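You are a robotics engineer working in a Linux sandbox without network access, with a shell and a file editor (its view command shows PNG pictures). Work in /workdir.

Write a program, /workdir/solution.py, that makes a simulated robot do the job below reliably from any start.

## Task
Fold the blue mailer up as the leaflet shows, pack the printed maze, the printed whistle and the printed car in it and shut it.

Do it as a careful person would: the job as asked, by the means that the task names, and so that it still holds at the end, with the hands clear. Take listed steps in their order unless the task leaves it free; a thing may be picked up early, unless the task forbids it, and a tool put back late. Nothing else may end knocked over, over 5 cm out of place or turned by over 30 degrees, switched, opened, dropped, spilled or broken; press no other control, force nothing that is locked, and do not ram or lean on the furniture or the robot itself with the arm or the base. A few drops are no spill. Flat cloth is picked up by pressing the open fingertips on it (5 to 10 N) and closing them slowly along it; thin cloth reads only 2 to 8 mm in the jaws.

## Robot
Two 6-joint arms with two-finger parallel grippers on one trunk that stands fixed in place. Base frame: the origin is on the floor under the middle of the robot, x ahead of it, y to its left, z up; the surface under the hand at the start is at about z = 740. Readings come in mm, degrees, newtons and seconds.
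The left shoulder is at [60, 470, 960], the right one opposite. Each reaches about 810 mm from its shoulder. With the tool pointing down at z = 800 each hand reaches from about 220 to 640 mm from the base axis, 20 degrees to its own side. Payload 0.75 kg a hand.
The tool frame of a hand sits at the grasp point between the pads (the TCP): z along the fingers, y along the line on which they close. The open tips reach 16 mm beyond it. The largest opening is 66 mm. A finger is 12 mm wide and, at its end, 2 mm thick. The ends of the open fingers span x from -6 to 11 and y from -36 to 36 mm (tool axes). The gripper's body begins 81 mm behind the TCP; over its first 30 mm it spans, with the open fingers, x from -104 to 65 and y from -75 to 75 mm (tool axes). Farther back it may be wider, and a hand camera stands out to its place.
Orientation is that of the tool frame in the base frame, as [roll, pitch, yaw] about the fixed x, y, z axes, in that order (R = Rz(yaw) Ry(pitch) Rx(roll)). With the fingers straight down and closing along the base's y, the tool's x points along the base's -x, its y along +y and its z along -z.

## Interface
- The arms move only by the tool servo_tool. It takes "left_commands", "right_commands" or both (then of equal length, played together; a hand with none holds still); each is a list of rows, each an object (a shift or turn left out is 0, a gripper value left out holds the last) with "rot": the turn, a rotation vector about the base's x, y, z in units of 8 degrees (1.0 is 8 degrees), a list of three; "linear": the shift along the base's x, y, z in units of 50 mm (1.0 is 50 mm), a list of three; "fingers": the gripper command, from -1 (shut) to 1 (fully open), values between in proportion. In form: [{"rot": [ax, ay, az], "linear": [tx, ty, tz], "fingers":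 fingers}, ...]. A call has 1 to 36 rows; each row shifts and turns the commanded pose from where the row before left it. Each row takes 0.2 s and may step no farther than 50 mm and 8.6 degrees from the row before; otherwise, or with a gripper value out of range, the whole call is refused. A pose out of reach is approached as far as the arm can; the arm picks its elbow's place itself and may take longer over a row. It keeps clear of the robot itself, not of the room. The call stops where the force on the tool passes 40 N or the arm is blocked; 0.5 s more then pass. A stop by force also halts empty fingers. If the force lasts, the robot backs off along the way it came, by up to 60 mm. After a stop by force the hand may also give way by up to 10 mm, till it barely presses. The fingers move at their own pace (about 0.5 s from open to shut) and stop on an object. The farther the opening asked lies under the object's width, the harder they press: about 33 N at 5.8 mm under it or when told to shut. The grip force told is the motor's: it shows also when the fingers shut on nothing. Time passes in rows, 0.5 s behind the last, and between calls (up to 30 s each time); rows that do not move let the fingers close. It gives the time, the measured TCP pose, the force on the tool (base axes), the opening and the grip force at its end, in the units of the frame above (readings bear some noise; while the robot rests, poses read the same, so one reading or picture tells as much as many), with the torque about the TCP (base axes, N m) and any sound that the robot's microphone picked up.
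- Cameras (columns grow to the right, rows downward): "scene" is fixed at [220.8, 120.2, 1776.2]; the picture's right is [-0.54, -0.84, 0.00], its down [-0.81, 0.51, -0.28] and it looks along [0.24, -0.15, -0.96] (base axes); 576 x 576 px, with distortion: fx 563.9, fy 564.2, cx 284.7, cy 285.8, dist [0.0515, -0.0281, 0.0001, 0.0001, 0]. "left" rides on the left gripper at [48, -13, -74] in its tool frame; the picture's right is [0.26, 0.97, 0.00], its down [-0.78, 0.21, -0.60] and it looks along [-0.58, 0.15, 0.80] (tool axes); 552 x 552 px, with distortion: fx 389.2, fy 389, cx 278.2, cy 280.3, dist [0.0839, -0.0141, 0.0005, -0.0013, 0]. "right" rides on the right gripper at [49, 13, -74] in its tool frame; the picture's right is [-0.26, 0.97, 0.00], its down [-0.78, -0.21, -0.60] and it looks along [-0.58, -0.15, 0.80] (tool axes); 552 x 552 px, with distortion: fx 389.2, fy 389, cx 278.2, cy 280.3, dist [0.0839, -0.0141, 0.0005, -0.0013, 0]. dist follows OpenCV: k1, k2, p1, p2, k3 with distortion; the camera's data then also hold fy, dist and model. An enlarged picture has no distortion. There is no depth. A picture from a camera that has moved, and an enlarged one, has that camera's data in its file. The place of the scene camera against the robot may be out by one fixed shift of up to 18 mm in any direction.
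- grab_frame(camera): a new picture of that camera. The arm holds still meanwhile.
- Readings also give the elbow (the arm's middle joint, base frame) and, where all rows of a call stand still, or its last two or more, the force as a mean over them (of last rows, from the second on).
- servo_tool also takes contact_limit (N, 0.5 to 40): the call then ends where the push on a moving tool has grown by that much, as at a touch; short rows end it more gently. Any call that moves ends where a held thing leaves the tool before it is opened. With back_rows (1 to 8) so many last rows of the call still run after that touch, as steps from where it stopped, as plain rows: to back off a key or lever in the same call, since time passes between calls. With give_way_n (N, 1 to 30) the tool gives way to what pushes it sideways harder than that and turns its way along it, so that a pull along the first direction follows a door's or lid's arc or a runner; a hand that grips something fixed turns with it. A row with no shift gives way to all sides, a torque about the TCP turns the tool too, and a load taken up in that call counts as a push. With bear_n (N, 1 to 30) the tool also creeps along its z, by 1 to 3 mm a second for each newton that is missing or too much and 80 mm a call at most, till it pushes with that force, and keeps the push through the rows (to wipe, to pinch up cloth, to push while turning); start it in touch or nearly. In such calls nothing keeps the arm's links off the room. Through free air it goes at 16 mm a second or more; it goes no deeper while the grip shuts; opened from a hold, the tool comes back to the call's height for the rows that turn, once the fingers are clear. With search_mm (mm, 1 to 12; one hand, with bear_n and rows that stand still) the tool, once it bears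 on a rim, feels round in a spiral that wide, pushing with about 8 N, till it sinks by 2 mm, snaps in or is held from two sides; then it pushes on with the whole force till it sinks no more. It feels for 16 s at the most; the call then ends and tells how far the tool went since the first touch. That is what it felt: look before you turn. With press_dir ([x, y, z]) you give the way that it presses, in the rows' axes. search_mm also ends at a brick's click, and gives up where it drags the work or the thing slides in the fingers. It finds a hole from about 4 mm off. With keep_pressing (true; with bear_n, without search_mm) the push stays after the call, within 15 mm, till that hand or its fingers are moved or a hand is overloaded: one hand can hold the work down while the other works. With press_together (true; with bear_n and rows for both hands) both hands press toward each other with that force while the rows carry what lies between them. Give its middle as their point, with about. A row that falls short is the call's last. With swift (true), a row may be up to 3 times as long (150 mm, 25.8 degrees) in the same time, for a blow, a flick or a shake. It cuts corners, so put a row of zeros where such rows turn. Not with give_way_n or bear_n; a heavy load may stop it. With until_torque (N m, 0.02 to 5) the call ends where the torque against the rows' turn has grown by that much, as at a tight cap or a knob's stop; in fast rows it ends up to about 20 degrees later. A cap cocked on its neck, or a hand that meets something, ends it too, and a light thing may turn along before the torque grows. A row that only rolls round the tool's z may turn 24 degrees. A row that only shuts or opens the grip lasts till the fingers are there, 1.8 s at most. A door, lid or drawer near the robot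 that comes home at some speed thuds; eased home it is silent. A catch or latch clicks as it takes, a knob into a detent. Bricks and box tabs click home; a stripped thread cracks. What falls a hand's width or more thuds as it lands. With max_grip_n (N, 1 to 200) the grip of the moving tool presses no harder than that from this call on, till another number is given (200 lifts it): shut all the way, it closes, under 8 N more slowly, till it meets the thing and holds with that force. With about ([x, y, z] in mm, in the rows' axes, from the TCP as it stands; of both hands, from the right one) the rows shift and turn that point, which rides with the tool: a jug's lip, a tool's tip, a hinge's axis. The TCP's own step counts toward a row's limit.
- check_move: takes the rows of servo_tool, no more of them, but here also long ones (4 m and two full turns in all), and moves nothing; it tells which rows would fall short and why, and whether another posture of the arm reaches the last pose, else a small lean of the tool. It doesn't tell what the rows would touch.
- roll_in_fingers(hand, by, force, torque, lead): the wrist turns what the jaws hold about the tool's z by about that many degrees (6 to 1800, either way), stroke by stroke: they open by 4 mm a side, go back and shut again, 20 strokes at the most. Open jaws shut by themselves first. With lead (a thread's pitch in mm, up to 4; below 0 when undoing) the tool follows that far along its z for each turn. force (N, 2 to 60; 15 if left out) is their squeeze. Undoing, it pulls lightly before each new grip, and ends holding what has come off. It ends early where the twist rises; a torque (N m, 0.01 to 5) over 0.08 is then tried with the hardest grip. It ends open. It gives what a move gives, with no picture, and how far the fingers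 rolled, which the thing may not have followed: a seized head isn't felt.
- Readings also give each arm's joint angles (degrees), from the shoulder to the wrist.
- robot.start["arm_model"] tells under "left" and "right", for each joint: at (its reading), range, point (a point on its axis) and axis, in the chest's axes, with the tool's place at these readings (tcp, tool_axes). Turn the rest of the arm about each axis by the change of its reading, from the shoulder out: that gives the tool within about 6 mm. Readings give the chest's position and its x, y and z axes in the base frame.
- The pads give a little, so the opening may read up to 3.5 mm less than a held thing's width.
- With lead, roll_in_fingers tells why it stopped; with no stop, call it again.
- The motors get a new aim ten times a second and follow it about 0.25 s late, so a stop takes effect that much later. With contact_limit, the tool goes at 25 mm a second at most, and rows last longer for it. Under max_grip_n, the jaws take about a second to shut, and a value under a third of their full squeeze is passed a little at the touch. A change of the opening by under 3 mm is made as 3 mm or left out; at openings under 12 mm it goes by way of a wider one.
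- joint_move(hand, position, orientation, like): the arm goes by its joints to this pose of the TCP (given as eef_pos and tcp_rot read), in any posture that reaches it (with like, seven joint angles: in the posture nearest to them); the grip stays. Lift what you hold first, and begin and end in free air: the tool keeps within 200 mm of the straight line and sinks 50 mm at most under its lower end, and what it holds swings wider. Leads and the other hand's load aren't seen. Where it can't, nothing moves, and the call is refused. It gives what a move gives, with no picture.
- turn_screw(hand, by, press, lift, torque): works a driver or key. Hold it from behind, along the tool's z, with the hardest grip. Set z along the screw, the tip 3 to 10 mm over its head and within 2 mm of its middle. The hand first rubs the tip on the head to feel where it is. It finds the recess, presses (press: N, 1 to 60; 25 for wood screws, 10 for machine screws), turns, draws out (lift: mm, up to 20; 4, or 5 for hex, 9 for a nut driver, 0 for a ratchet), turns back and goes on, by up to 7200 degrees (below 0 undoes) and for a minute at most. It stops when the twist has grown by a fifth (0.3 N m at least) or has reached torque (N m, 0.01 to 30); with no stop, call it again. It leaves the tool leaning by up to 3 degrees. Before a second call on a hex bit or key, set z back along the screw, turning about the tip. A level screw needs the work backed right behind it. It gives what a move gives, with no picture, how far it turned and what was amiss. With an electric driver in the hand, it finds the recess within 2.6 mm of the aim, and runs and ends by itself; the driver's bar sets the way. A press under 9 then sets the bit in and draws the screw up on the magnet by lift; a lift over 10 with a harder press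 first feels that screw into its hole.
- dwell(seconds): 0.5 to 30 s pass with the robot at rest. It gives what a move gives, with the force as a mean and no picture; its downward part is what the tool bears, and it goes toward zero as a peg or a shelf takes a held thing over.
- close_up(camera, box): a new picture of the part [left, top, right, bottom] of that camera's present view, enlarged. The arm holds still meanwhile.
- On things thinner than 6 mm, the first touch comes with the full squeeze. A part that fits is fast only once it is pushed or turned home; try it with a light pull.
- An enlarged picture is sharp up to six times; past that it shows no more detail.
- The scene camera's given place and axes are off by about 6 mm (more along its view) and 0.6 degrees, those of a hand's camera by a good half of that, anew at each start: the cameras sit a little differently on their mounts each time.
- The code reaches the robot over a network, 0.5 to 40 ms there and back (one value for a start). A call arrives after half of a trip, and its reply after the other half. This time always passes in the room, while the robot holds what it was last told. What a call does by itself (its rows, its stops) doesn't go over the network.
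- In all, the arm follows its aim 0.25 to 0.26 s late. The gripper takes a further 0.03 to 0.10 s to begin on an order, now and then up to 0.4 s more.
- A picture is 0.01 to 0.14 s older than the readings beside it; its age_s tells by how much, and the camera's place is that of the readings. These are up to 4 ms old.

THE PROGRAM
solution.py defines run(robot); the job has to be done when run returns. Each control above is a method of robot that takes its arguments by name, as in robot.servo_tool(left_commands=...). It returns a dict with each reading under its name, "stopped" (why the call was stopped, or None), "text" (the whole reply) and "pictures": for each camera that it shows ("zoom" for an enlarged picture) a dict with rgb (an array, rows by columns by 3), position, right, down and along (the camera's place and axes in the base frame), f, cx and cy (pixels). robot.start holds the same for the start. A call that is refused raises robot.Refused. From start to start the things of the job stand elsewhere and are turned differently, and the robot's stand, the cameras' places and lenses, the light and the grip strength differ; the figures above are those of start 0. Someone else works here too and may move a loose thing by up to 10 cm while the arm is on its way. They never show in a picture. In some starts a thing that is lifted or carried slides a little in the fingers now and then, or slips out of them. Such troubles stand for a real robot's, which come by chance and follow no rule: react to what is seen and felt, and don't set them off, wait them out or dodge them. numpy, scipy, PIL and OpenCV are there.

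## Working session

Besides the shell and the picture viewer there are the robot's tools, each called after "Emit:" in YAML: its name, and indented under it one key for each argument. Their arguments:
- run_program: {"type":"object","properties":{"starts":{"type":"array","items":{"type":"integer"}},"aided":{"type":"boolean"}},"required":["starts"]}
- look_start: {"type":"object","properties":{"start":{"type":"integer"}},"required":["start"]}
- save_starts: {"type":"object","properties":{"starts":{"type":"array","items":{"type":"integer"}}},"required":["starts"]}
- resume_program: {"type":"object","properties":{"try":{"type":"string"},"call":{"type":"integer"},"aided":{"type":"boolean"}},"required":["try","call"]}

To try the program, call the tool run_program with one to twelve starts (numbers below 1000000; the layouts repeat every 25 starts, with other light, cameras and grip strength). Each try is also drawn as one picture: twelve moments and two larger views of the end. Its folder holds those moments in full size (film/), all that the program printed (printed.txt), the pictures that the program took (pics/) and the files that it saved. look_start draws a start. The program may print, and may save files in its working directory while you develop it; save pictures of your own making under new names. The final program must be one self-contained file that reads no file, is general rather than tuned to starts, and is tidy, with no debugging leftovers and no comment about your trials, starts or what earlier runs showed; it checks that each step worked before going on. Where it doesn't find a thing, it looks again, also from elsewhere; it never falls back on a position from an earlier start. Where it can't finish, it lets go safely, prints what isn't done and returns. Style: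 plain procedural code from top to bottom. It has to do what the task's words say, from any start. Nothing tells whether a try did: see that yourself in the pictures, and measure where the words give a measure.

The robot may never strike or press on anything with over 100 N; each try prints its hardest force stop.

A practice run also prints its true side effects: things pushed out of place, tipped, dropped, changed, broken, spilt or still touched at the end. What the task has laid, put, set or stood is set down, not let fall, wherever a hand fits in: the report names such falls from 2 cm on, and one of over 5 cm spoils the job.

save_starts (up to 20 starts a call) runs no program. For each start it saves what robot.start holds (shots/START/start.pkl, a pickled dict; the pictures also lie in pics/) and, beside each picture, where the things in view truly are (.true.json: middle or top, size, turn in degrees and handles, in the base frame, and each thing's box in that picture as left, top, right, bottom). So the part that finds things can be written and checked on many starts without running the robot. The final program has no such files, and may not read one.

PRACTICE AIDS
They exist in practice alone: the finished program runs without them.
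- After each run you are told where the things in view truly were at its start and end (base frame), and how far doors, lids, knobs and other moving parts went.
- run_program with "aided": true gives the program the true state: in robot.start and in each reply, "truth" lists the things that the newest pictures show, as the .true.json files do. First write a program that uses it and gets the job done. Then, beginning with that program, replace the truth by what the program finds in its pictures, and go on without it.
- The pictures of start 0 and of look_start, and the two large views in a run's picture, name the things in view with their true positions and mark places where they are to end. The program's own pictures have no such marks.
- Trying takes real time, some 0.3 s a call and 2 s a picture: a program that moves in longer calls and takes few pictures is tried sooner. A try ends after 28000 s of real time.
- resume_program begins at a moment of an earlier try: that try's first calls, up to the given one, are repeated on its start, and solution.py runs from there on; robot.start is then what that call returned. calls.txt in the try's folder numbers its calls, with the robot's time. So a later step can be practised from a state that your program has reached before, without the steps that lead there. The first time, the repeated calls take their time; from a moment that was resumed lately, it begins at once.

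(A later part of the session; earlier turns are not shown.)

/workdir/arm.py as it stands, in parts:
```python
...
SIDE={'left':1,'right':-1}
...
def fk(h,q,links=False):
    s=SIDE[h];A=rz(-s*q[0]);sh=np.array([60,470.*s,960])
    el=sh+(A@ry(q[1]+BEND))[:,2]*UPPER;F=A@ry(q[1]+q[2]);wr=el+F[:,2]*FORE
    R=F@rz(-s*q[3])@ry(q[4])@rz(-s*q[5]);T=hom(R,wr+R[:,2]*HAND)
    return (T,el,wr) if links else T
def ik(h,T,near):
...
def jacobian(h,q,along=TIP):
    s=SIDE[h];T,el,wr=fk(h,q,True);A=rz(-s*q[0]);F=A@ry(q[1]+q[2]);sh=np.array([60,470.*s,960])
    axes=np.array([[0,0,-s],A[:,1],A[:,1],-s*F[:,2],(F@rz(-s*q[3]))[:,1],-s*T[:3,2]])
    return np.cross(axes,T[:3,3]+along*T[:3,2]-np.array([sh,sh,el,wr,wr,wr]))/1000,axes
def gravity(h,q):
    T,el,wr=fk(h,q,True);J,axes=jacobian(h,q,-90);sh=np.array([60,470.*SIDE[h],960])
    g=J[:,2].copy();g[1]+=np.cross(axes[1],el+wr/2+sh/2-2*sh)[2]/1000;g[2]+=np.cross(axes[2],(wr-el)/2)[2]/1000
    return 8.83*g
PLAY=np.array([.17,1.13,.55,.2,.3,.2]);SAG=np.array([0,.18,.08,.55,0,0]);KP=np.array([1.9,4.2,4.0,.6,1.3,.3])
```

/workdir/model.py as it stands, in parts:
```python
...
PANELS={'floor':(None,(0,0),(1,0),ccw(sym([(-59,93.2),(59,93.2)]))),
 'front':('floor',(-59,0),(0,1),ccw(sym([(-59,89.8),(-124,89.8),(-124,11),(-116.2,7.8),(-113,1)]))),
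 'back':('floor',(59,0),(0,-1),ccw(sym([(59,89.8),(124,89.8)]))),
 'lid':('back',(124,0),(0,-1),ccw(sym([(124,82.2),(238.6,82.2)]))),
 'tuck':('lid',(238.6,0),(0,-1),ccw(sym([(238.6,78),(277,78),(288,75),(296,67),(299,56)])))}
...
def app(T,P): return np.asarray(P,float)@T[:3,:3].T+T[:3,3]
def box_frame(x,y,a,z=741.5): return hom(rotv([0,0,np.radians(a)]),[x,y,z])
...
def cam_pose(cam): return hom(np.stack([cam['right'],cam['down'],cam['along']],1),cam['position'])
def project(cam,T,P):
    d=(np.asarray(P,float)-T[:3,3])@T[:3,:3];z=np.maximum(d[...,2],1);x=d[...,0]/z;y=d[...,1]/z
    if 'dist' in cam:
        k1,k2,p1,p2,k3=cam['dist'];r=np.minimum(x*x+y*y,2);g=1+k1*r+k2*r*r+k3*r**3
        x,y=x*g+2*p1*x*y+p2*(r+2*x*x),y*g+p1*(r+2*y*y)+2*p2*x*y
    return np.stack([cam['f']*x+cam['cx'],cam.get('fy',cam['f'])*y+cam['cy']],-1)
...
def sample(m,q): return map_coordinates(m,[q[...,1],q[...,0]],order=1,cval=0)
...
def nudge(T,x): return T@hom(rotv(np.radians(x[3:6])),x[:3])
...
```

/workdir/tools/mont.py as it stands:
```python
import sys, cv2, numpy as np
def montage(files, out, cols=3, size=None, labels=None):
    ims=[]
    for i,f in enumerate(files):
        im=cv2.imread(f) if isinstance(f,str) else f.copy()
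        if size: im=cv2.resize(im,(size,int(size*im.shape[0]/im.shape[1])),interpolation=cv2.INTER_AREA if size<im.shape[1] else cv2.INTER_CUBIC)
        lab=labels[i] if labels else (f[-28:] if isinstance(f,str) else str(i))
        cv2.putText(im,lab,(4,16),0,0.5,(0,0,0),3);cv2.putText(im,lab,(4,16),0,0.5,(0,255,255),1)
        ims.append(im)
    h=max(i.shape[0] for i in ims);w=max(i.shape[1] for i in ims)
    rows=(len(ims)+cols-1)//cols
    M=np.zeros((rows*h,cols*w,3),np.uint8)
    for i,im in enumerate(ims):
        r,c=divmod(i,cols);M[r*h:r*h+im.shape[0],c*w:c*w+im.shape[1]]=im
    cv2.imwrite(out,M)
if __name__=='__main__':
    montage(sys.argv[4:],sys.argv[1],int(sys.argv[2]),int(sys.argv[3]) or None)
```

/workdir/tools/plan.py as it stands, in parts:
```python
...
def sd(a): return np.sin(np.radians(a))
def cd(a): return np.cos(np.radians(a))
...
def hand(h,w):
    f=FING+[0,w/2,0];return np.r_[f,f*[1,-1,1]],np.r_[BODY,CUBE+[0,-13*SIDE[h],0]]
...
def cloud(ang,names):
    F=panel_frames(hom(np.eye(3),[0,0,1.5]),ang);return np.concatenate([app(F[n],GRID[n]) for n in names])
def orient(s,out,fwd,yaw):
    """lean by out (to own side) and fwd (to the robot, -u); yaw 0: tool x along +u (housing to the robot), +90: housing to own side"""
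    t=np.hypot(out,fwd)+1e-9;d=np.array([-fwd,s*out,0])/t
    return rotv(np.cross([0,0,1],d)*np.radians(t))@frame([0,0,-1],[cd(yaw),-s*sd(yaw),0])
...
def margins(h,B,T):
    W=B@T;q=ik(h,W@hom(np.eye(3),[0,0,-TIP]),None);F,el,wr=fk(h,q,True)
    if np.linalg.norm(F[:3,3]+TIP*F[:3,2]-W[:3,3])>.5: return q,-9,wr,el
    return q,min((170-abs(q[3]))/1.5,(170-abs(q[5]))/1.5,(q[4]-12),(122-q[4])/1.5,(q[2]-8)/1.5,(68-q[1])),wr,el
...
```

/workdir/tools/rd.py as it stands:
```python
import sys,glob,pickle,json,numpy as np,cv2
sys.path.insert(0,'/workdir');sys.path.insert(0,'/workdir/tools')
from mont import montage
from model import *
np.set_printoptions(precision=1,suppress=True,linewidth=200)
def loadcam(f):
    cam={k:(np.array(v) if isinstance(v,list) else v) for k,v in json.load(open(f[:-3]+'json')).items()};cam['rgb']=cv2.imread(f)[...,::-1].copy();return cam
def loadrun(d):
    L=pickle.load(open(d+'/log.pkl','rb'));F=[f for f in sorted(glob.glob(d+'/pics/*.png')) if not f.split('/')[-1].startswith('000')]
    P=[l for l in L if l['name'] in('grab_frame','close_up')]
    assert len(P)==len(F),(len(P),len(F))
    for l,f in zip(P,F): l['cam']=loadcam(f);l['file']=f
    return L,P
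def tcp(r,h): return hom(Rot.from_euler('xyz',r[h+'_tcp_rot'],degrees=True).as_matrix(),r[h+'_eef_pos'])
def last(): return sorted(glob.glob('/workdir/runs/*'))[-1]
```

View /workdir/view/a.png

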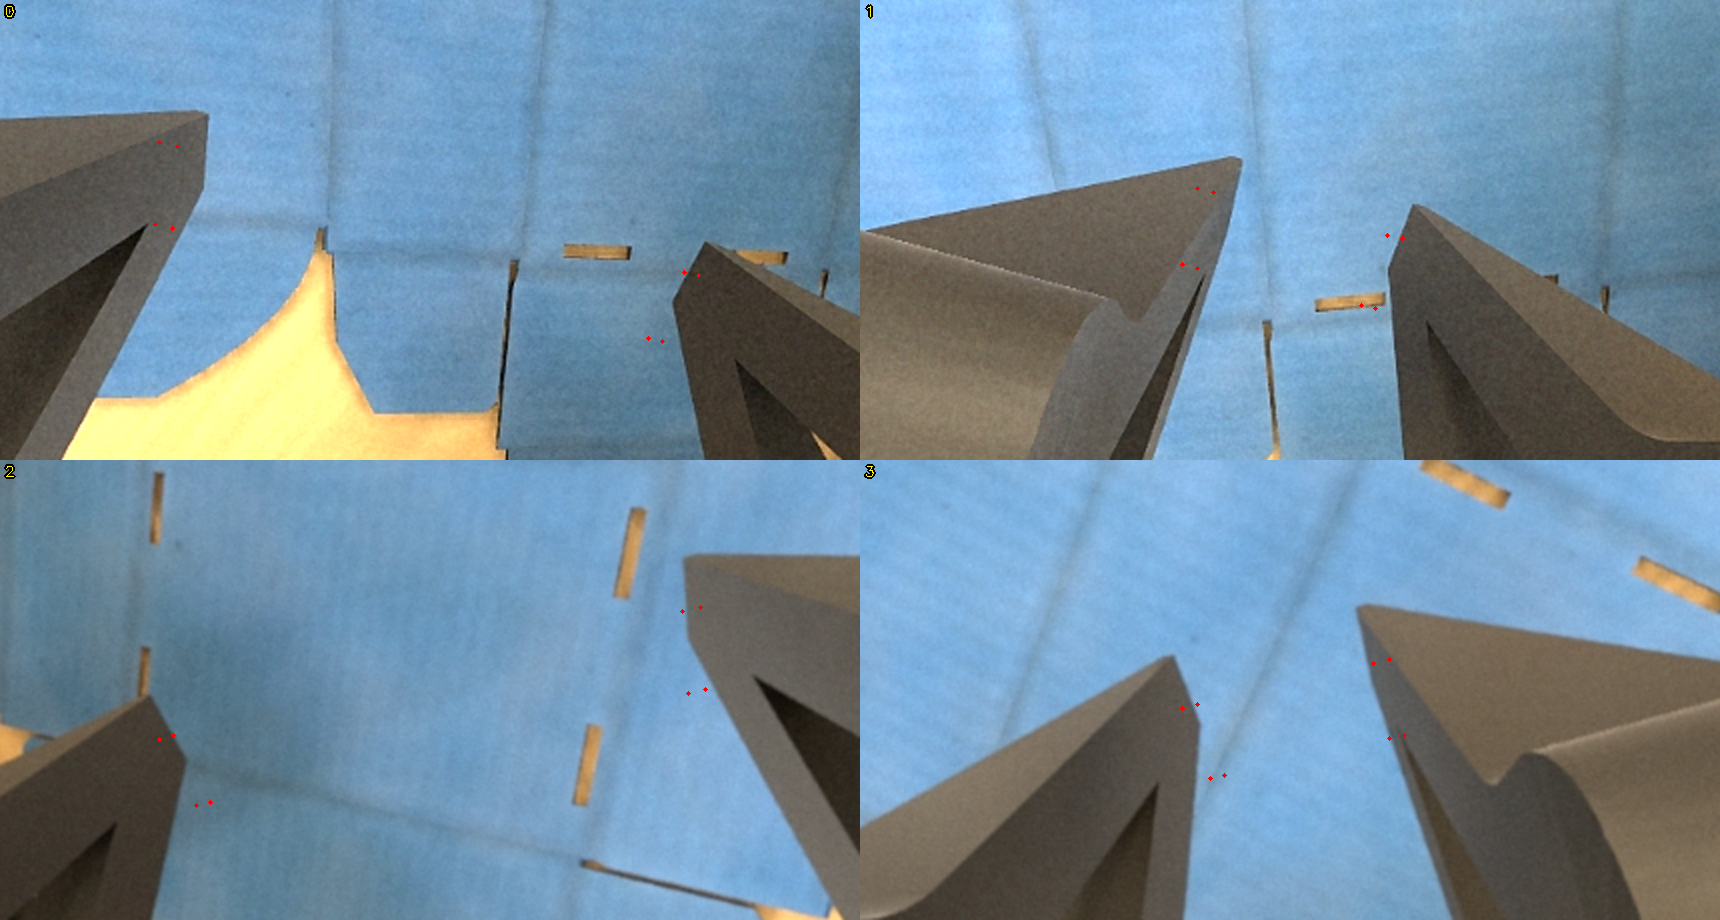

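```bash
cd /workdir; cat > tools/cal6.py <<'E'
from rd import *
from arm import *
np.set_printoptions(precision=2)
def vec(D): return np.r_[D[:3,3],np.degrees(Rot.from_matrix(D[:3,:3]).as_rotvec())]
for d in sys.argv[1:]:
  B,out=pickle.load(open(d+'/cal.pkl','rb'));L={l['n']:l for l in pickle.load(open(d+'/log.pkl','rb'))}
  for h in SIDE:
    V=[v for v in out if v['h']==h]
    for v in V:
        r=L[v['l']]['read'];v['qj']=np.array(r[h+'_joint angles'])[[0,1,3,4,5,6]];v['T']=tcp(r,h);v['G']=cam_pose(v['cam'])
        i=v['i'];w,U=np.linalg.eigh(i['cov']+np.diag([.1]*3+[.02]*3)**2);v['W']=(U/np.sqrt(w)).T
    M0=V[0]['M'];M=nudge(M0,np.mean([vec(np.linalg.inv(M0)@v['M']) for v in V],0))
    print(d[-7:],h,'M',M[:3,3],'sd tcp->cam',np.std([vec(v['M']@np.linalg.inv(M)) for v in V],0),'\n   jq-ikq mean',np.mean([v['qj']-v['q'] for v in V],0),'sd',np.std([v['qj']-v['q'] for v in V],0),'sd joints->cam',np.std([vec(np.linalg.inv(fk(h,v['qj']))@v['G']@np.linalg.inv(M)) for v in V],0))
    line=[]
    for mode in 'abcd':
        def err(x):
            E=[]
            for v in V:
                q={'a':ik(h,v['G']@np.linalg.inv(M),None),'b':v['q'],'c':v['qj'],'d':v['qj']}[mode]
                if mode=='d': q=(ik(h,v['G']@np.linalg.inv(M),None)+v['q']+v['qj'])/3
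                C=B@box_frame(x[12],x[13],x[15],x[14])@np.linalg.inv(B)@nudge(fk(h,q+x[:6]+x[16:]*v['dir'])@M,x[6:12]);E.append(vec(np.linalg.inv(v['C'])@C))
            return E
        sig=np.r_[[3]*6,[4]*3,[.35]*3,.5,.5,.7,.1,[.3]*6]
        r=least_squares(lambda x:np.r_[np.concatenate([v['W']@e for v,e in zip(V,err(x))]),x/sig],np.zeros(22),loss='soft_l1',f_scale=3)
        line.append('%s %.2f'%(mode,np.mean(abs(r.fun[:-22]))))
    print('   ',*line,r.x[16:])
E
cd tools; time python3 cal6.py ../runs/062_start{0,8,13,18}; python3 - <<'E'
import pickle
s=pickle.load(open('/workdir/shots/0/start.pkl','rb'));print(s['arm_model']['left']);print({k:v for k,v in s.items() if k not in('pictures','arm_model','text')});print({k:v for k,v in s['pictures']['left'].items() if k!='rgb'})
E
```

```text
_start0 left M [ 48.5  -12.88 -73.72] sd tcp->cam [0.71 0.41 0.32 0.04 0.04 0.05] 
   jq-ikq mean [ 0.01  0.12 -0.12 -0.03  0.   -0.02] sd [0.03 0.04 0.07 0.06 0.04 0.06] sd joints->cam [0.83 0.5  0.42 0.04 0.05 0.06]
    a 1.23 b 1.28 c 1.38 d 1.20 [ 0.    0.01 -0.02 -0.06 -0.   -0.02]
_start0 right M [ 48.3   12.9  -73.17] sd tcp->cam [0.57 0.34 0.25 0.07 0.08 0.08] 
   jq-ikq mean [-0.    0.11 -0.09  0.05 -0.03 -0.08] sd [0.03 0.03 0.04 0.08 0.07 0.08] sd joints->cam [0.63 0.49 0.31 0.08 0.08 0.08]
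    a 1.07 b 1.05 c 1.16 d 0.99 [ 0.01  0.05  0.01 -0.02  0.   -0.05]
_start8 left M [ 47.97 -12.51 -74.03] sd tcp->cam [0.7  0.78 0.28 0.06 0.08 0.07] 
   jq-ikq mean [ 0.01  0.12 -0.09  0.   -0.04 -0.06] sd [0.04 0.04 0.06 0.1  0.07 0.08] sd joints->cam [0.83 1.07 0.4  0.06 0.08 0.07]
    a 1.32 b 1.23 c 1.53 d 1.30 [ 0.    0.01 -0.01 -0.02 -0.03 -0.21]
_start8 right M [ 48.26  12.94 -73.  ] sd tcp->cam [0.75 0.73 0.39 0.08 0.07 0.06] 
   jq-ikq mean [ 0.02  0.12 -0.09  0.   -0.03 -0.05] sd [0.04 0.05 0.09 0.07 0.08 0.06] sd joints->cam [0.83 0.84 0.39 0.08 0.08 0.07]
    a 1.86 b 1.69 c 1.83 d 1.73 [-0.    0.01 -0.   -0.04 -0.03 -0.2 ]
start13 left M [ 48.1  -13.12 -74.67] sd tcp->cam [0.7  0.6  0.34 0.06 0.06 0.06] 
   jq-ikq mean [ 0.02  0.12 -0.12  0.04 -0.   -0.05] sd [0.03 0.06 0.11 0.09 0.09 0.09] sd joints->cam [0.96 0.75 0.34 0.06 0.06 0.08]
    a 1.13 b 1.14 c 1.36 d 1.12 [ 0.02  0.02  0.02 -0.01  0.03 -0.01]
start13 right M [ 48.45  12.84 -72.66] sd tcp->cam [0.43 0.5  0.21 0.07 0.06 0.05] 
   jq-ikq mean [ 0.02  0.1  -0.08  0.02 -0.05 -0.06] sd [0.03 0.04 0.05 0.07 0.04 0.06] sd joints->cam [0.64 0.83 0.26 0.06 0.05 0.06]
    a 1.22 b 1.20 c 1.25 d 1.17 [-0.    0.02  0.03  0.    0.01 -0.  ]
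start18 left M [ 48.23 -12.92 -74.54] sd tcp->cam [0.49 0.75 0.29 0.05 0.07 0.04] 
   jq-ikq mean [ 0.01  0.11 -0.1   0.01 -0.02 -0.06] sd [0.03 0.04 0.07 0.08 0.05 0.06] sd joints->cam [0.82 0.94 0.34 0.06 0.06 0.04]
    a 2.05 b 1.88 c 2.12 d 1.95 [-0.07 -0.02 -0.07 -0.1  -0.04 -0.4 ]
start18 right M [ 48.26  12.63 -73.11] sd tcp->cam [0.51 0.45 0.3  0.07 0.05 0.03] 
   jq-ikq mean [ 0.01  0.12 -0.11  0.03 -0.01 -0.07] sd [0.04 0.05 0.07 0.09 0.07 0.07] sd joints->cam [0.58 0.76 0.43 0.07 0.06 0.05]
    a 2.48 b 2.46 c 2.48 d 2.45 [-0.08  0.02 -0.13 -0.1  -0.1  -0.22]
{'at': [59.72, 9.57, 0.0, 75.78, -0.03, 95.26, 59.71], 'range': [[-175.0, 175.0], [-104.0, 70.0], [0.0, 0.0], [2.0, 178.0], [-175.0, 175.0], [-105.0, 126.0], [-175.0, 175.0]], 'point': [[60.0, 470.0, -48.0], [60.0, 470.0, 0.0], [60.0, 470.0, 0.0], [114.8, 376.2, 285.9], [215.3, 204.1, 302.1], [265.5, 118.0, 310.2], [265.0, 119.0, 205.5]], 'axis': [[0.0, 0.0, -1.0], [0.8636, 0.5042, 0.0], [0.0, 0.0, 0.0], [0.8636, 0.5042, 0.0], [-0.5026, 0.8607, -0.081], [0.8636, 0.5042, 0.0005], [0.005, -0.0095, 0.9999]], 'slides': [False, False, False, False, False, False, False], 'tcp': [264.6, 119.9, 110.5], 'tool_axes': [[-1.0, -0.0007, 0.0042], [-0.0007, 1.0, 0.0095], [-0.0042, 0.0095, -0.9999]]}
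{'stopped': None, 'clock': 0.0, 'left_eef_pos': [264.8, 119.9, 1070.4], 'left_tcp_rot': [179.5, -0.2, -180.0], 'left_ft_force': [0.6, -0.2, -0.4], 'left_moment': [-0.04, -0.02, -0.02], 'left_width': 66.0, 'left_gripper_force': 0.0, 'left_joint angles': [59.7, 9.6, 0.0, 75.8, 0.0, 95.3, 59.7], 'left_elbow': [114.9, 376.0, 1246.1], 'right_eef_pos': [344.3, -81.6, 977.9], 'right_tcp_rot': [-179.3, -0.4, -179.9], 'right_ft_force': [-0.4, 0.0, 0.1], 'right_moment': [0.03, -0.02, 0.01], 'right_width': 66.0, 'right_gripper_force': 0.1, 'right_joint angles': [53.8, 26.1, 0.0, 68.9, 0.0, 85.9, 53.7], 'right_elbow': [169.1, -320.1, 1202.9], 'chest position': [-0.2, 0.1, 959.9], 'chest axes': [[1.0, 0.0, 0.0], [0.0, 1.0, 0.0], [0.0, 0.0, 1.0]]}
{'position': array([ 216. ,  105.3, 1144.6]), 'right': array([-0.2578,  0.9662,  0.0105]), 'down': array([0.7787, 0.2014, 0.5942]), 'along': array([ 0.572 ,  0.1614, -0.8043]), 'f': 389.2, 'cx': 278.2, 'cy': 280.3, 'fy': 389.0, 'dist': array([ 0.0839, -0.0141,  0.0005, -0.0013,  0.    ]), 'model': 'radial', 'age_s': 0.03}
real	0m54.992s
user	0m54.853s
sys	0m0.071s
```

```bash
cd /workdir; cat > tools/fing.py <<'E'
from rd import *
from arm import *
np.set_printoptions(precision=2)
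def vec(D): return np.r_[D[:3,3],np.degrees(Rot.from_matrix(D[:3,:3]).as_rotvec())]
G0=np.array([[6,2,16],[11.4,15.2,-14],[6,0,16],[-5,0,16],[-5,0,16],[-16.4,3,-14]],float)
def pts(G,w):
    t=np.linspace(.12,.88,10)[:,None];P=np.concatenate([a+t*(b-a) for a,b in zip(G[::2],G[1::2])]);D=np.concatenate([t*0+(b-a) for a,b in zip(G[::2],G[1::2])])
    out=np.repeat([[1,0,0],[0,-1,1],[-1,-1,0]],10,0)
    P=P+[0,w/2,0];m=[1,-1,1];return np.r_[P,P*m],np.r_[D,D*m],np.r_[out,out*m]
C=[]
for d in sys.argv[1:]:
  B,out=pickle.load(open(d+'/cal.pkl','rb'));L={l['n']:l for l in pickle.load(open(d+'/log.pkl','rb'))}
  for h in SIDE:
    V=[v for v in out if v['h']==h]
    for v in V:
        i=v['i'];w,U=np.linalg.eigh(i['cov']+np.diag([.5]*3+[.07]*3)**2);v['W']=(U/np.sqrt(w)).T;v['w']=L[v['l']]['read'][h+'_width']
    M0=V[0]['M'];M=nudge(M0,np.mean([vec(np.linalg.inv(M0)@v['M']) for v in V],0))
    def err(x): return [vec(np.linalg.inv(v['C'])@B@box_frame(x[12],x[13],x[15],x[14])@np.linalg.inv(B)@nudge(fk(h,v['q']+x[:6]+x[16:]*v['dir'])@M,x[6:12])) for v in V]
    sig=np.r_[[3]*6,[4]*3,[.35]*3,.5,.5,.7,.1,[.15]*6]
    r=least_squares(lambda x:np.r_[np.concatenate([v['W']@e for v,e in zip(V,err(x))]),x/sig],np.zeros(22),loss='soft_l1',f_scale=2)
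    cov=np.linalg.inv(r.jac.T@r.jac)[6:12,6:12];c=dict(h=h,d=d,M=M,m=r.x[6:12],W=np.linalg.cholesky(np.linalg.inv(cov)).T,cam=V[0]['cam'],im={},sd=np.sqrt(np.diag(cov)))
    for sel in (lambda w:w>60,lambda w:w<30):
        U=[v for v in V if sel(v['w'])];S=np.mean([abs(np.diff(cv2.imread(v['file']).astype(np.float32)[...,::2],axis=2))[...,0] for v in U],0);c['im'][np.mean([v['w'] for v in U])]=cv2.GaussianBlur(S,(0,0),.7)
    C.append(c)
G=G0.copy();X=np.array([c['m'] for c in C])
for reach in (16,10,5,3,3):
    obs=[]
    for k,c in enumerate(C):
        for w,S in c['im'].items():
            T=nudge(c['M'],X[k]);P,D,O=pts(G,w);q=project(c['cam'],T,P);t=project(c['cam'],T,P+D*.01)-q;n=np.c_[t[:,1],-t[:,0]];n/=np.linalg.norm(n,axis=1)[:,None];n*=np.sign(((project(c['cam'],T,P+O*.1)-q)*n).sum(1))[:,None]
            s=np.arange(-reach,reach+.1,.25);g=sample(S,q[:,None]+(s+1)[None,:,None]*n[:,None])-sample(S,q[:,None]+(s-1)[None,:,None]*n[:,None]);j=g.argmax(1);ok=g.max(1)>10
            obs.append((k,w,ok,q+s[j,None]*n,n))
    def f(x):
        G=G0+x[:18].reshape(6,3);X=x[18:-1].reshape(-1,6)
        R=[((project(C[k]['cam'],nudge(C[k]['M'],X[k]),pts(G,w)[0])-m)*n).sum(1)[ok]+x[-1] for k,w,ok,m,n in obs]
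        return np.concatenate(R+[c['W']@(a-c['m']) for c,a in zip(C,X)]+[x[:18]/3])
    r=least_squares(f,np.r_[(G-G0).ravel(),X.ravel(),0],loss='cauchy',f_scale=max(reach/4,.7));G=G0+r.x[:18].reshape(6,3);X=r.x[18:-1].reshape(-1,6)
    print(reach,np.mean(abs(r.fun)),r.x[-1])
print(G)
for c,a in zip(C,X): print(c['d'][-7:],c['h'],list(c['im']),c['m'],'->',a,'sd',c['sd'])
E
cd tools; time python3 fing.py ../runs/062_start{0,8,13,18}
```

```text
16 0.3614540571837987 1.1898840088830873
10 0.36385746761546556 0.7940139959645077
5 0.41614887198590733 0.6936125916305023
3 0.41872760479945154 0.24571601803383286
3 0.37285694381138973 0.5018257815594555
[[  8.48   1.04  15.88]
 [ 14.52  14.31 -14.12]
 [  6.12  -0.06  14.31]
 [ -4.9    0.13  13.4 ]
 [ -0.43  -0.19  15.65]
 [-11.05   2.75 -14.33]]
_start0 left [np.float64(65.85), np.float64(22.933333333333334)] [ 0.3  -1.43  2.18  0.31  0.24  0.11] -> [ 0.44 -1.36  2.78  0.31  0.47 -0.2 ] sd [0.37 0.35 0.58 0.03 0.22 0.29]
_start0 right [np.float64(65.975), np.float64(23.116666666666664)] [-0.21  2.05 -2.13 -0.12  0.2   0.16] -> [-0.05  2.33 -1.99 -0.12  0.05  0.38] sd [0.37 0.29 0.37 0.03 0.22 0.29]
_start8 left [np.float64(65.76249999999999), np.float64(22.883333333333336)] [-1.99  2.7  -5.17 -0.34 -0.11 -0.04] -> [-1.95  2.71 -5.21 -0.34 -0.02 -0.17] sd [0.38 0.34 0.49 0.03 0.21 0.28]
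_start8 right [np.float64(65.875), np.float64(23.080000000000002)] [ 1.63  1.91  1.29 -0.46  0.27  0.25] -> [ 1.22  3.17  0.97 -0.46  0.23  0.31] sd [0.39 0.37 0.55 0.04 0.23 0.31]
start13 left [np.float64(65.81875000000001), np.float64(22.9)] [-0.38  1.87 -3.5  -0.13 -0.1  -0.04] -> [-0.03  2.6  -4.24 -0.13 -0.27  0.19] sd [0.37 0.35 0.48 0.04 0.21 0.28]
start13 right [np.float64(65.94000000000001), np.float64(23.0)] [ 3.37  1.41  2.16  0.05  0.03 -0.06] -> [ 2.9   1.29  2.29  0.05  0.22 -0.31] sd [0.35 0.33 0.48 0.03 0.21 0.28]
start18 left [np.float64(65.80000000000001), np.float64(22.849999999999998)] [ 3.38  1.46  4.14 -0.33  0.01  0.01] -> [ 3.43  1.29  4.2  -0.34 -0.02  0.05] sd [0.35 0.31 0.48 0.04 0.21 0.28]
start18 right [np.float64(65.67500000000001), np.float64(22.866666666666664)] [ -0.52   3.14 -11.19  -0.87   0.09   0.08] -> [-0.57  3.03 -9.48 -0.86  0.07  0.12] sd [0.41 0.32 0.51 0.04 0.21 0.28]
real	0m17.400s
user	0m23.317s
sys	0m0.202s
```

```bash
cd /workdir
cat > tools/trk6.py <<'E'
from rd import *
from arm import *
np.set_printoptions(precision=2)
for d in sys.argv[1:]:
  L=pickle.load(open(d+'/log.pkl','rb'))
  for h in SIDE:
    R=[l for l in L if l['name']=='servo_tool' and h+'_commands' in l['k']][2:]
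    E=np.array([ik(h,l['state']['cmd'][h],None)-ik(h,tcp(l['read'],h),None) for l in R]);D=np.array([l['state']['dir'][h] for l in R]);Q=np.array([l['state']['q'][h] for l in R]);G=np.array([gravity(h,q) for q in Q])
    out=[];res=[]
    for j in range(6):
        A=np.c_[D[:,j],G[:,j],np.ones(len(R))] if 0<j<5 else np.c_[D[:,j],np.ones(len(R))]
        r=least_squares(lambda x:A@x-E[:,j],np.zeros(A.shape[1]),loss='soft_l1',f_scale=.1);out.append(np.array2string(r.x,precision=2));res.append(-r.fun)
    J=np.array([jacobian(h,q)[0]*17.45 for q in Q]);e0=np.einsum('nja,nj->na',J.transpose(0,1,2) if J.shape[1]==6 else J.transpose(0,2,1),E-PLAY*D-SAG*G);e1=np.einsum('nja,nj->na',J if J.shape[1]==6 else J.transpose(0,2,1),np.array(res).T)
    print(d[-7:],h[0],len(R),*out,'\n    sd',np.std(res,1),'tip now',np.mean(abs(e0),0),'fit',np.mean(abs(e1),0))
E
cd tools; python3 trk6.py ../runs/062_start{0,8,13,18}
```

```text
_start0 l 26 [ 0.18 -0.09] [1.2  0.16 0.05] [ 0.46  0.11 -0.06] [ 0.36 -0.07  0.09] [ 0.28  0.54 -0.03] [ 0.23 -0.07] 
    sd [0.11 0.19 0.31 0.25 0.23 0.26] tip now [1.07 0.83 2.12] fit [0.65 0.6  1.1 ]
_start0 r 30 [0.2  0.05] [ 0.94  0.12 -0.21] [ 0.45  0.08 -0.07] [0.32 0.4  0.15] [ 0.21  0.4  -0.02] [0.39 0.04] 
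    sd [0.12 0.16 0.23 0.25 0.2  0.33] tip now [0.67 0.71 1.24] fit [0.66 0.61 0.62]
_start8 l 34 [ 0.19 -0.06] [ 1.11  0.14 -0.3 ] [ 0.49  0.03 -0.19] [ 0.16  0.49 -0.01] [0.21 0.5  0.03] [ 0.31 -0.02] 
    sd [0.12 0.19 0.26 0.19 0.27 0.22] tip now [0.7  0.68 1.22] fit [0.69 0.62 1.02]
_start8 r 31 [0.1  0.04] [ 1.    0.   -1.36] [0.47 0.47 1.27] [ 0.22  0.31 -0.06] [ 0.27 -0.33  0.02] [0.42 0.17] 
    sd [0.08 0.26 0.5  0.26 0.35 0.31] tip now [0.68 0.63 1.2 ] fit [0.56 0.57 1.15]
start13 l 27 [ 0.25 -0.12] [1.03 0.26 0.5 ] [0.35 0.   0.02] [0.22 0.26 0.07] [ 0.03  0.54 -0.05] [ 0.25 -0.3 ] 
    sd [0.13 0.22 0.39 0.25 0.27 0.27] tip now [0.52 1.48 1.23] fit [1.   0.91 1.29]
start13 r 26 [ 0.23 -0.06] [ 0.99  0.11 -0.37] [ 0.39  0.12 -0.08] [ 0.19  0.34 -0.01] [0.14 0.35 0.13] [0.37 0.02] 
    sd [0.12 0.19 0.24 0.16 0.24 0.21] tip now [1.38 0.72 1.2 ] fit [0.79 0.64 0.66]
start18 l 33 [ 0.15 -0.03] [1.1  0.21 0.35] [ 0.38  0.08 -0.09] [ 0.18  0.56 -0.05] [ 0.25 -0.33 -0.02] [ 0.38 -0.12] 
    sd [0.08 0.12 0.26 0.19 0.23 0.21] tip now [1.05 0.55 1.07] fit [0.55 0.47 0.77]
start18 r 27 [0.15 0.13] [1.22 0.14 0.08] [0.61 0.42 0.85] [0.16 0.75 0.03] [ 0.31 -0.11  0.07] [0.28 0.07] 
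    sd [0.12 0.22 0.26 0.24 0.22 0.27] tip now [0.67 1.65 1.28] fit [0.82 0.85 1.27]
```

```bash
cd /workdir; for r in 026 034 039 042 048 052 054 057 059 061; do ls runs/${r}_*/pics/*.png | grep -v /000_ | tr '\n' ' '; echo; done | cut -c1-400; python3 tools/mont.py view/a.png 3 552 $(for r in 026 034 042 052 059 061; do ls runs/${r}_*/pics/*.png | grep -v /000_ | tail -1; done)
```

```text
runs/026_start3/pics/075_zoom.png 
runs/034_start3/pics/162_zoom.png runs/034_start3/pics/165_zoom.png runs/034_start3/pics/184_zoom.png runs/034_start3/pics/194_zoom.png runs/034_start3/pics/198_zoom.png runs/034_start3/pics/211_zoom.png 
runs/039_start3/pics/143_zoom.png runs/039_start3/pics/161_zoom.png 
runs/042_start3/pics/162_zoom.png 
runs/048_start3/pics/196_zoom.png runs/048_start3/pics/201_zoom.png runs/048_start3/pics/211_zoom.png runs/048_start3/pics/219_zoom.png 
runs/052_start3/pics/295_zoom.png 
runs/054_start3/pics/308_zoom.png 
runs/057_start3/pics/343_zoom.png 
runs/059_start3/pics/356_zoom.png runs/059_start3/pics/361_zoom.png 
runs/061_start3/pics/357_zoom.png runs/061_start3/pics/382_zoom.png 
```

View /workdir/view/a.png

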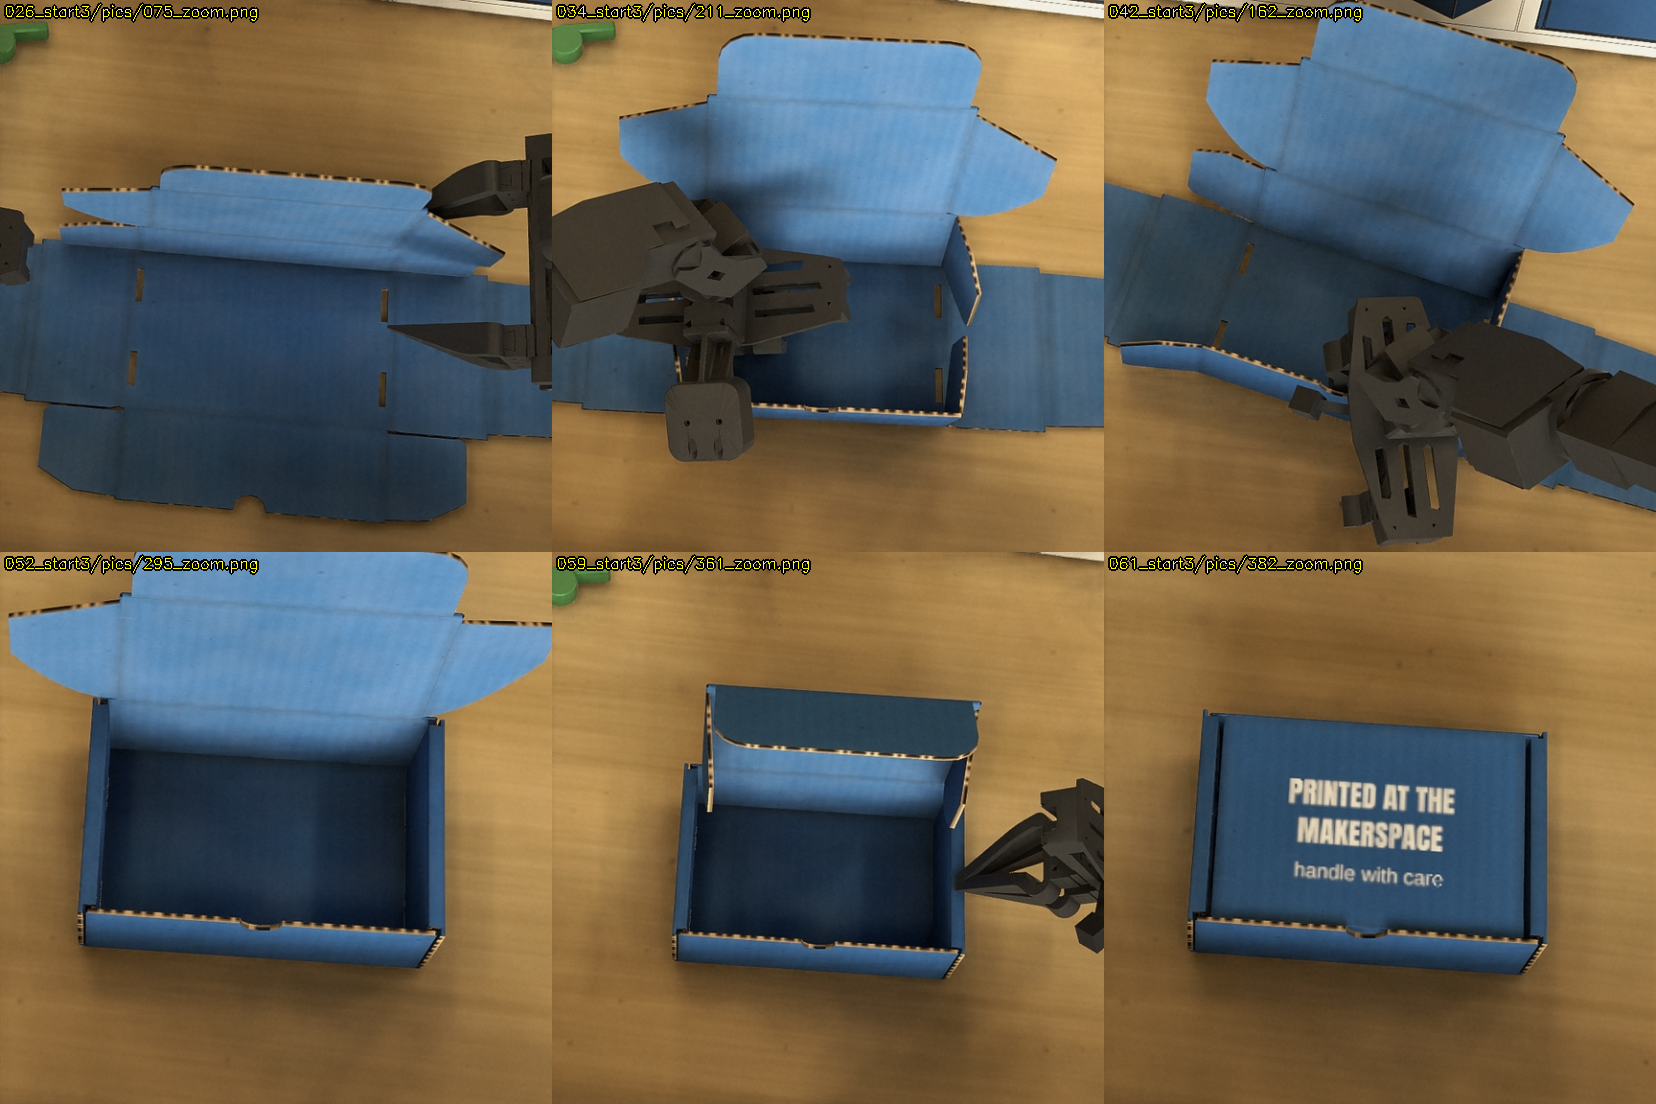

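```bash
cd /workdir; cat tools/lay.py | head -20; cat > /tmp/t.py <<'E'
import sys;sys.path.insert(0,'/workdir/tools')
from rd import *
ims=[]
for i in range(25):
    c=pickle.load(open(f'shots/{i}/start.pkl','rb'))['pictures']['scene'];T=cam_pose(c);k=2.6
    X,Y=np.meshgrid(np.arange(860,100,-k),np.arange(440,-440,-k),indexing='ij');q=project(c,T,np.stack([X,Y,X*0+742],-1)).astype(np.float32)
    im=cv2.remap(c['rgb'][...,::-1].copy(),q[...,0],q[...,1],1)
    px=lambda P:np.c_[(440-P[:,1])/k,(860-P[:,0])/k].round().astype(np.int32)
    for B,col,sk in ((box_frame(305,-100,0),(0,255,255),()),(box_frame(390,-100,0),(0,255,0),('lid','tuck','wingL','wingR','back','earBL','earBR'))):
        for n,p in PANELS.items():
            if n not in sk: cv2.polylines(im,[px(app(B,np.c_[p[3],0*p[3][:,0]]))],True,col)
    cv2.circle(im,tuple(px(np.array([[60,470]]))[0].tolist()),int(605/k),(255,255,255))
    ims.append(im)
montage(ims,'view/a.png',5,None,[str(i) for i in range(25)])
E
python3 /tmp/t.py; python3 -c "
import json
for t in json.load(open('/workdir/shots/3/pics/000_scene.true.json' if 0 else __import__('glob').glob('/workdir/shots/3/pics/*scene*.true.json')[0]))[:40]:
    if 'mailer' not in t['name']: print(t)"
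```

```text
import sys;sys.path.insert(0,'/workdir')
import pickle,json
from model import *
k=0.34;X,Y=np.meshgrid(np.arange(850,100,-1/k),np.arange(480,-480,-1/k),indexing='ij');out=[]
B=box_frame(*map(float,sys.argv[1:4]))
for s in range(25):
    c=pickle.load(open(f'shots/{s}/start.pkl','rb'))['pictures']['scene']
    q=project(c,cam_pose(c),np.stack([X,Y,0*X+740],-1)).astype(np.float32)
    im=cv2.remap(c['rgb'][...,::-1].copy(),q[...,0],q[...,1],cv2.INTER_LINEAR)
    for n,T in panel_frames(B,{}).items():
        p=PANELS[n][3];W=app(T,np.c_[p,0*p[:,0]]);cv2.polylines(im,[np.c_[(480-W[:,1])*k,(850-W[:,0])*k].astype(np.int32)],True,(0,255,255),1)
    cv2.putText(im,str(s),(3,15),0,.5,(0,0,255),2);out.append(im)
cv2.imwrite('view/a.png',np.vstack([np.hstack(out[i:i+5]) for i in range(0,25,5)]))Traceback (most recent call last):
  File "<string>", line 3, in <module>
    for t in json.load(open('/workdir/shots/3/pics/000_scene.true.json' if 0 else __import__('glob').glob('/workdir/shots/3/pics/*scene*.true.json')[0]))[:40]:
             ~~~~~~~~~~~~~~~~~~~~~~~~~~~~~~~~~~~~~~~~~~~~~~~~~~~~~~~~~~~~~~~~~~~~~~~~~~~~~~~~~~~~~~~~~~~~~~~~~~~~~~~~~~~~~~~~~~~~~~~~~~~~~~~~~~~~~~~~~~~~^^^^^
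KeyError: slice(None, 40, None)
```

View /workdir/view/a.png

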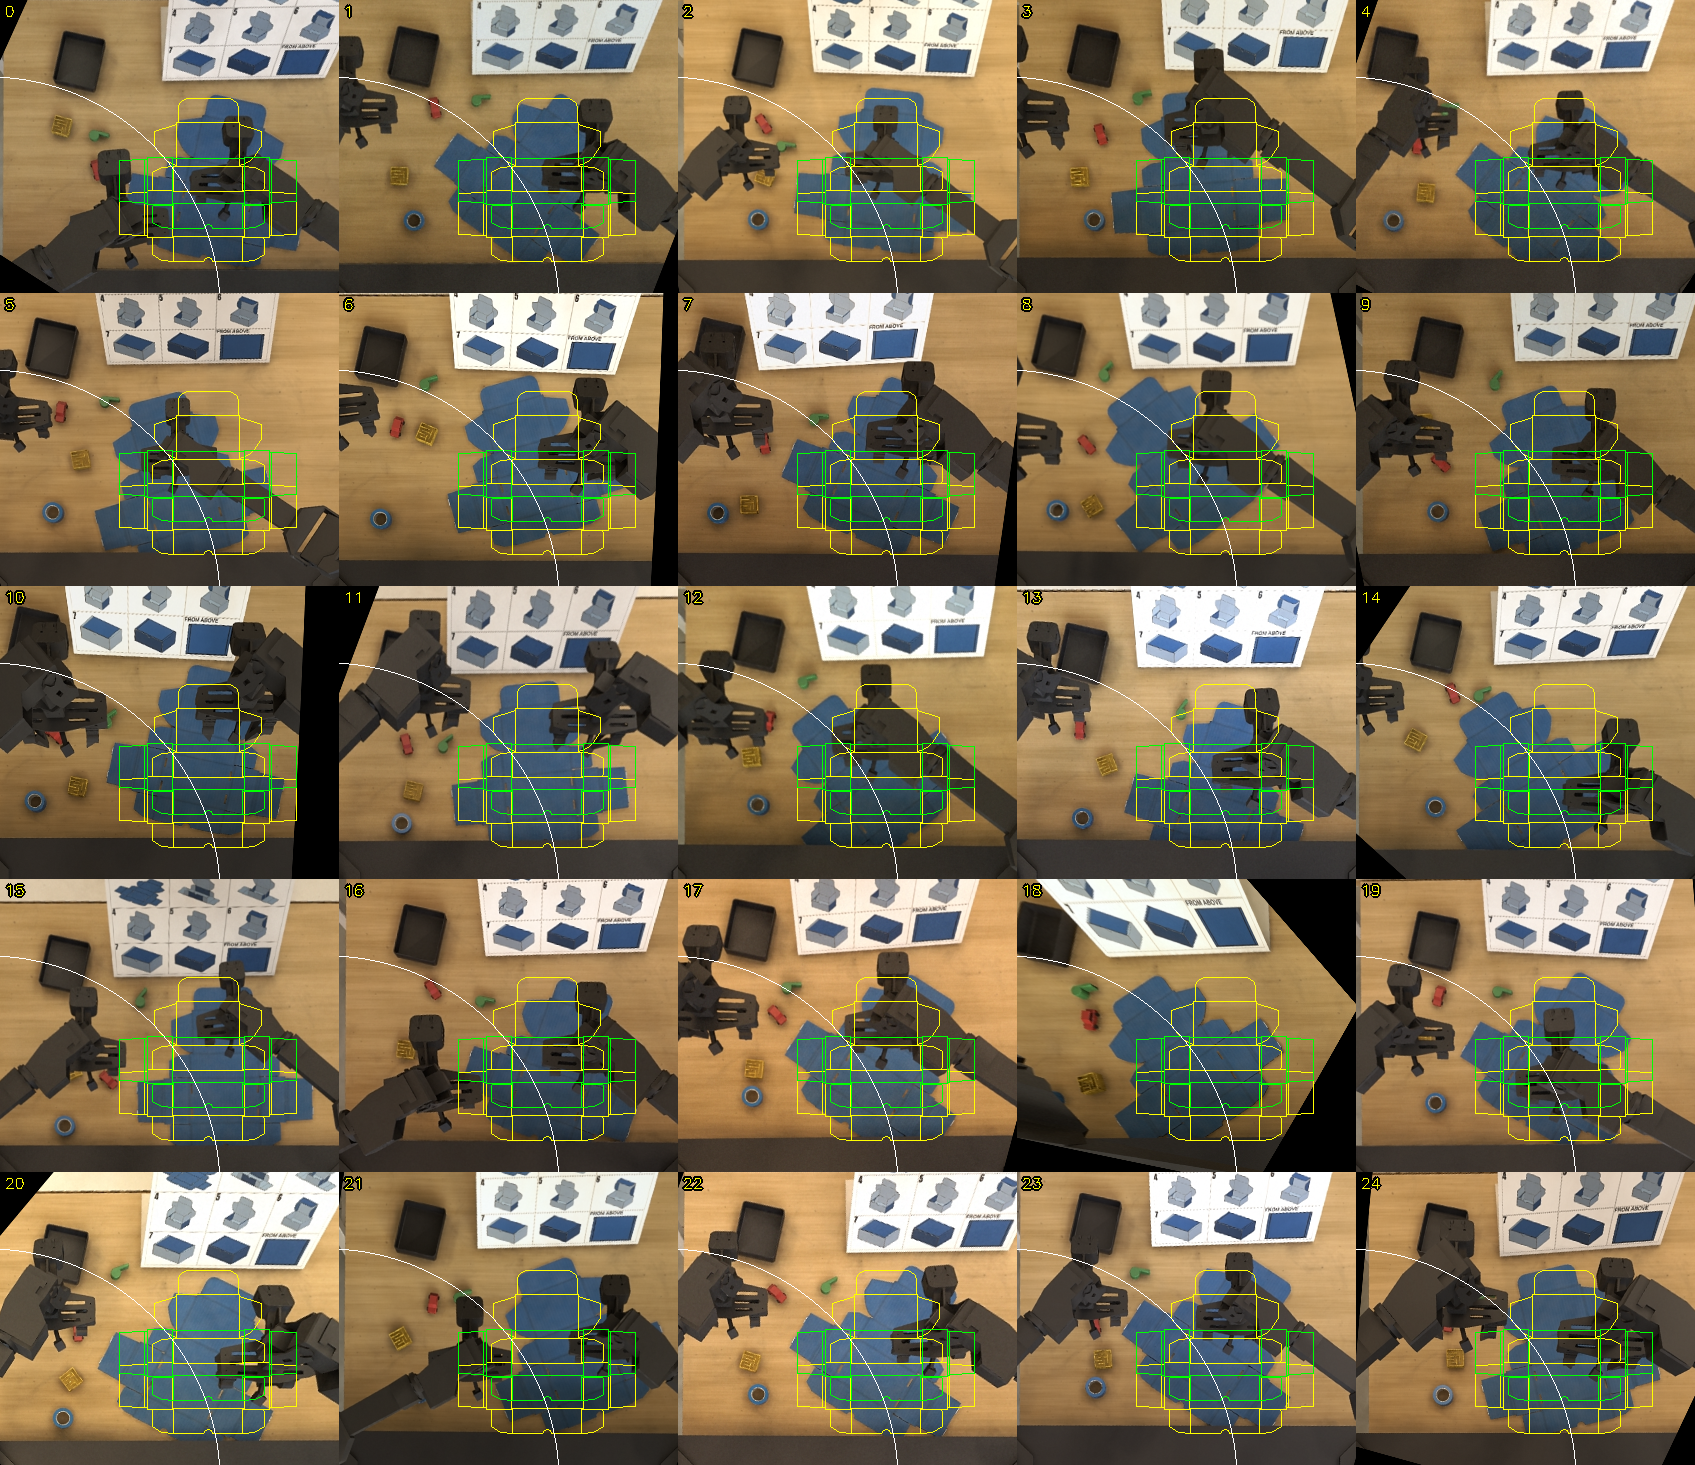

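```bash
cd /workdir; cat > /tmp/t.py <<'E'
import sys;sys.path.insert(0,'/workdir/tools')
from plan import *
ang=dict(front=88,back=88,outerL=90,outerR=90,topL=90,topR=90,innerL=90,innerR=90,earFL=90,earFR=90,earBL=90,earBR=90)
tree=cKDTree(cloud(ang,[n for n in PANELS if n!='floor']))
for y in (-100,-60,-15):
  B=box_frame(390,y,0,740);print('y',y)
  for w in (54,38):
    f,b=hand('left',w);H=np.r_[f,b]
    for v in (-50,-40,-25,0,25,40,50):
        best=(-9,)
        for u in range(-25,31,10):
          for lean in (15,22,30,37):
            for az in range(-15,100,15):
              for k in (0,180):
                o=(lean*sd(az),lean*cd(az),az+k);T=hom(orient(1,*o),[u,v,7]);q,j,wr,el=margins('left',B,T)
                if j<0: continue
                P=app(T,H);W=app(B,P)
                c=min(tree.query(P,distance_upper_bound=25)[0].min()-1.5,25,P[len(f):,2].min(),np.hypot(np.maximum(W[:,0]-175,0),np.maximum(abs(W[:,2]-860)-30,0)).min())
                if c>best[0]: best=(round(c),u,lean,az,k)
        print('  w',w,'v',v,*best,end=' |')
    print()
E
time python3 /tmp/t.py
```

```text
y -100
  w 54 v -50 -1 15 37 75 0 |  w 54 v -40 0 -25 37 45 0 |  w 54 v -25 0 25 30 45 0 |  w 54 v 0 2 15 22 45 0 |  w 54 v 25 1 -5 22 90 0 |  w 54 v 40 1 -5 15 90 180 |  w 54 v 50 0 -5 30 90 180 |
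  w 38 v -50 -1 15 37 75 0 |  w 38 v -40 0 -15 30 45 180 |  w 38 v -25 0 25 30 45 0 |  w 38 v 0 3 15 22 45 0 |  w 38 v 25 2 15 22 15 0 |  w 38 v 40 1 -5 15 90 180 |  w 38 v 50 0 -5 30 90 180 |
y -60
  w 54 v -50 0 -5 37 90 180 |  w 54 v -40 1 -5 22 90 0 |  w 54 v -25 7 25 30 15 0 |  w 54 v 0 17 15 22 0 0 |  w 54 v 25 7 5 15 0 0 |  w 54 v 40 1 -5 15 90 180 |  w 54 v 50 0 -5 30 90 180 |
  w 38 v -50 0 25 30 30 0 |  w 38 v -40 3 15 22 45 0 |  w 38 v -25 7 25 30 15 0 |  w 38 v 0 17 15 22 0 0 |  w 38 v 25 15 5 15 0 0 |  w 38 v 40 6 25 30 -15 0 |  w 38 v 50 0 -5 30 90 180 |
y -15
  w 54 v -50 1 -5 22 90 0 |  w 54 v -40 4 25 22 30 0 |  w 54 v -25 10 25 22 15 0 |  w 54 v 0 17 15 22 0 0 |  w 54 v 25 12 25 22 -15 0 |  w 54 v 40 1 -5 15 90 180 |  w 54 v 50 0 -5 30 90 180 |
  w 38 v -50 3 15 22 45 0 |  w 38 v -40 6 25 22 30 0 |  w 38 v -25 15 5 15 0 0 |  w 38 v 0 17 15 22 0 0 |  w 38 v 25 15 5 15 0 0 |  w 38 v 40 6 25 30 -15 0 |  w 38 v 50 0 -5 30 90 180 |
real	0m46.309s
user	0m46.433s
sys	0m0.048s
```

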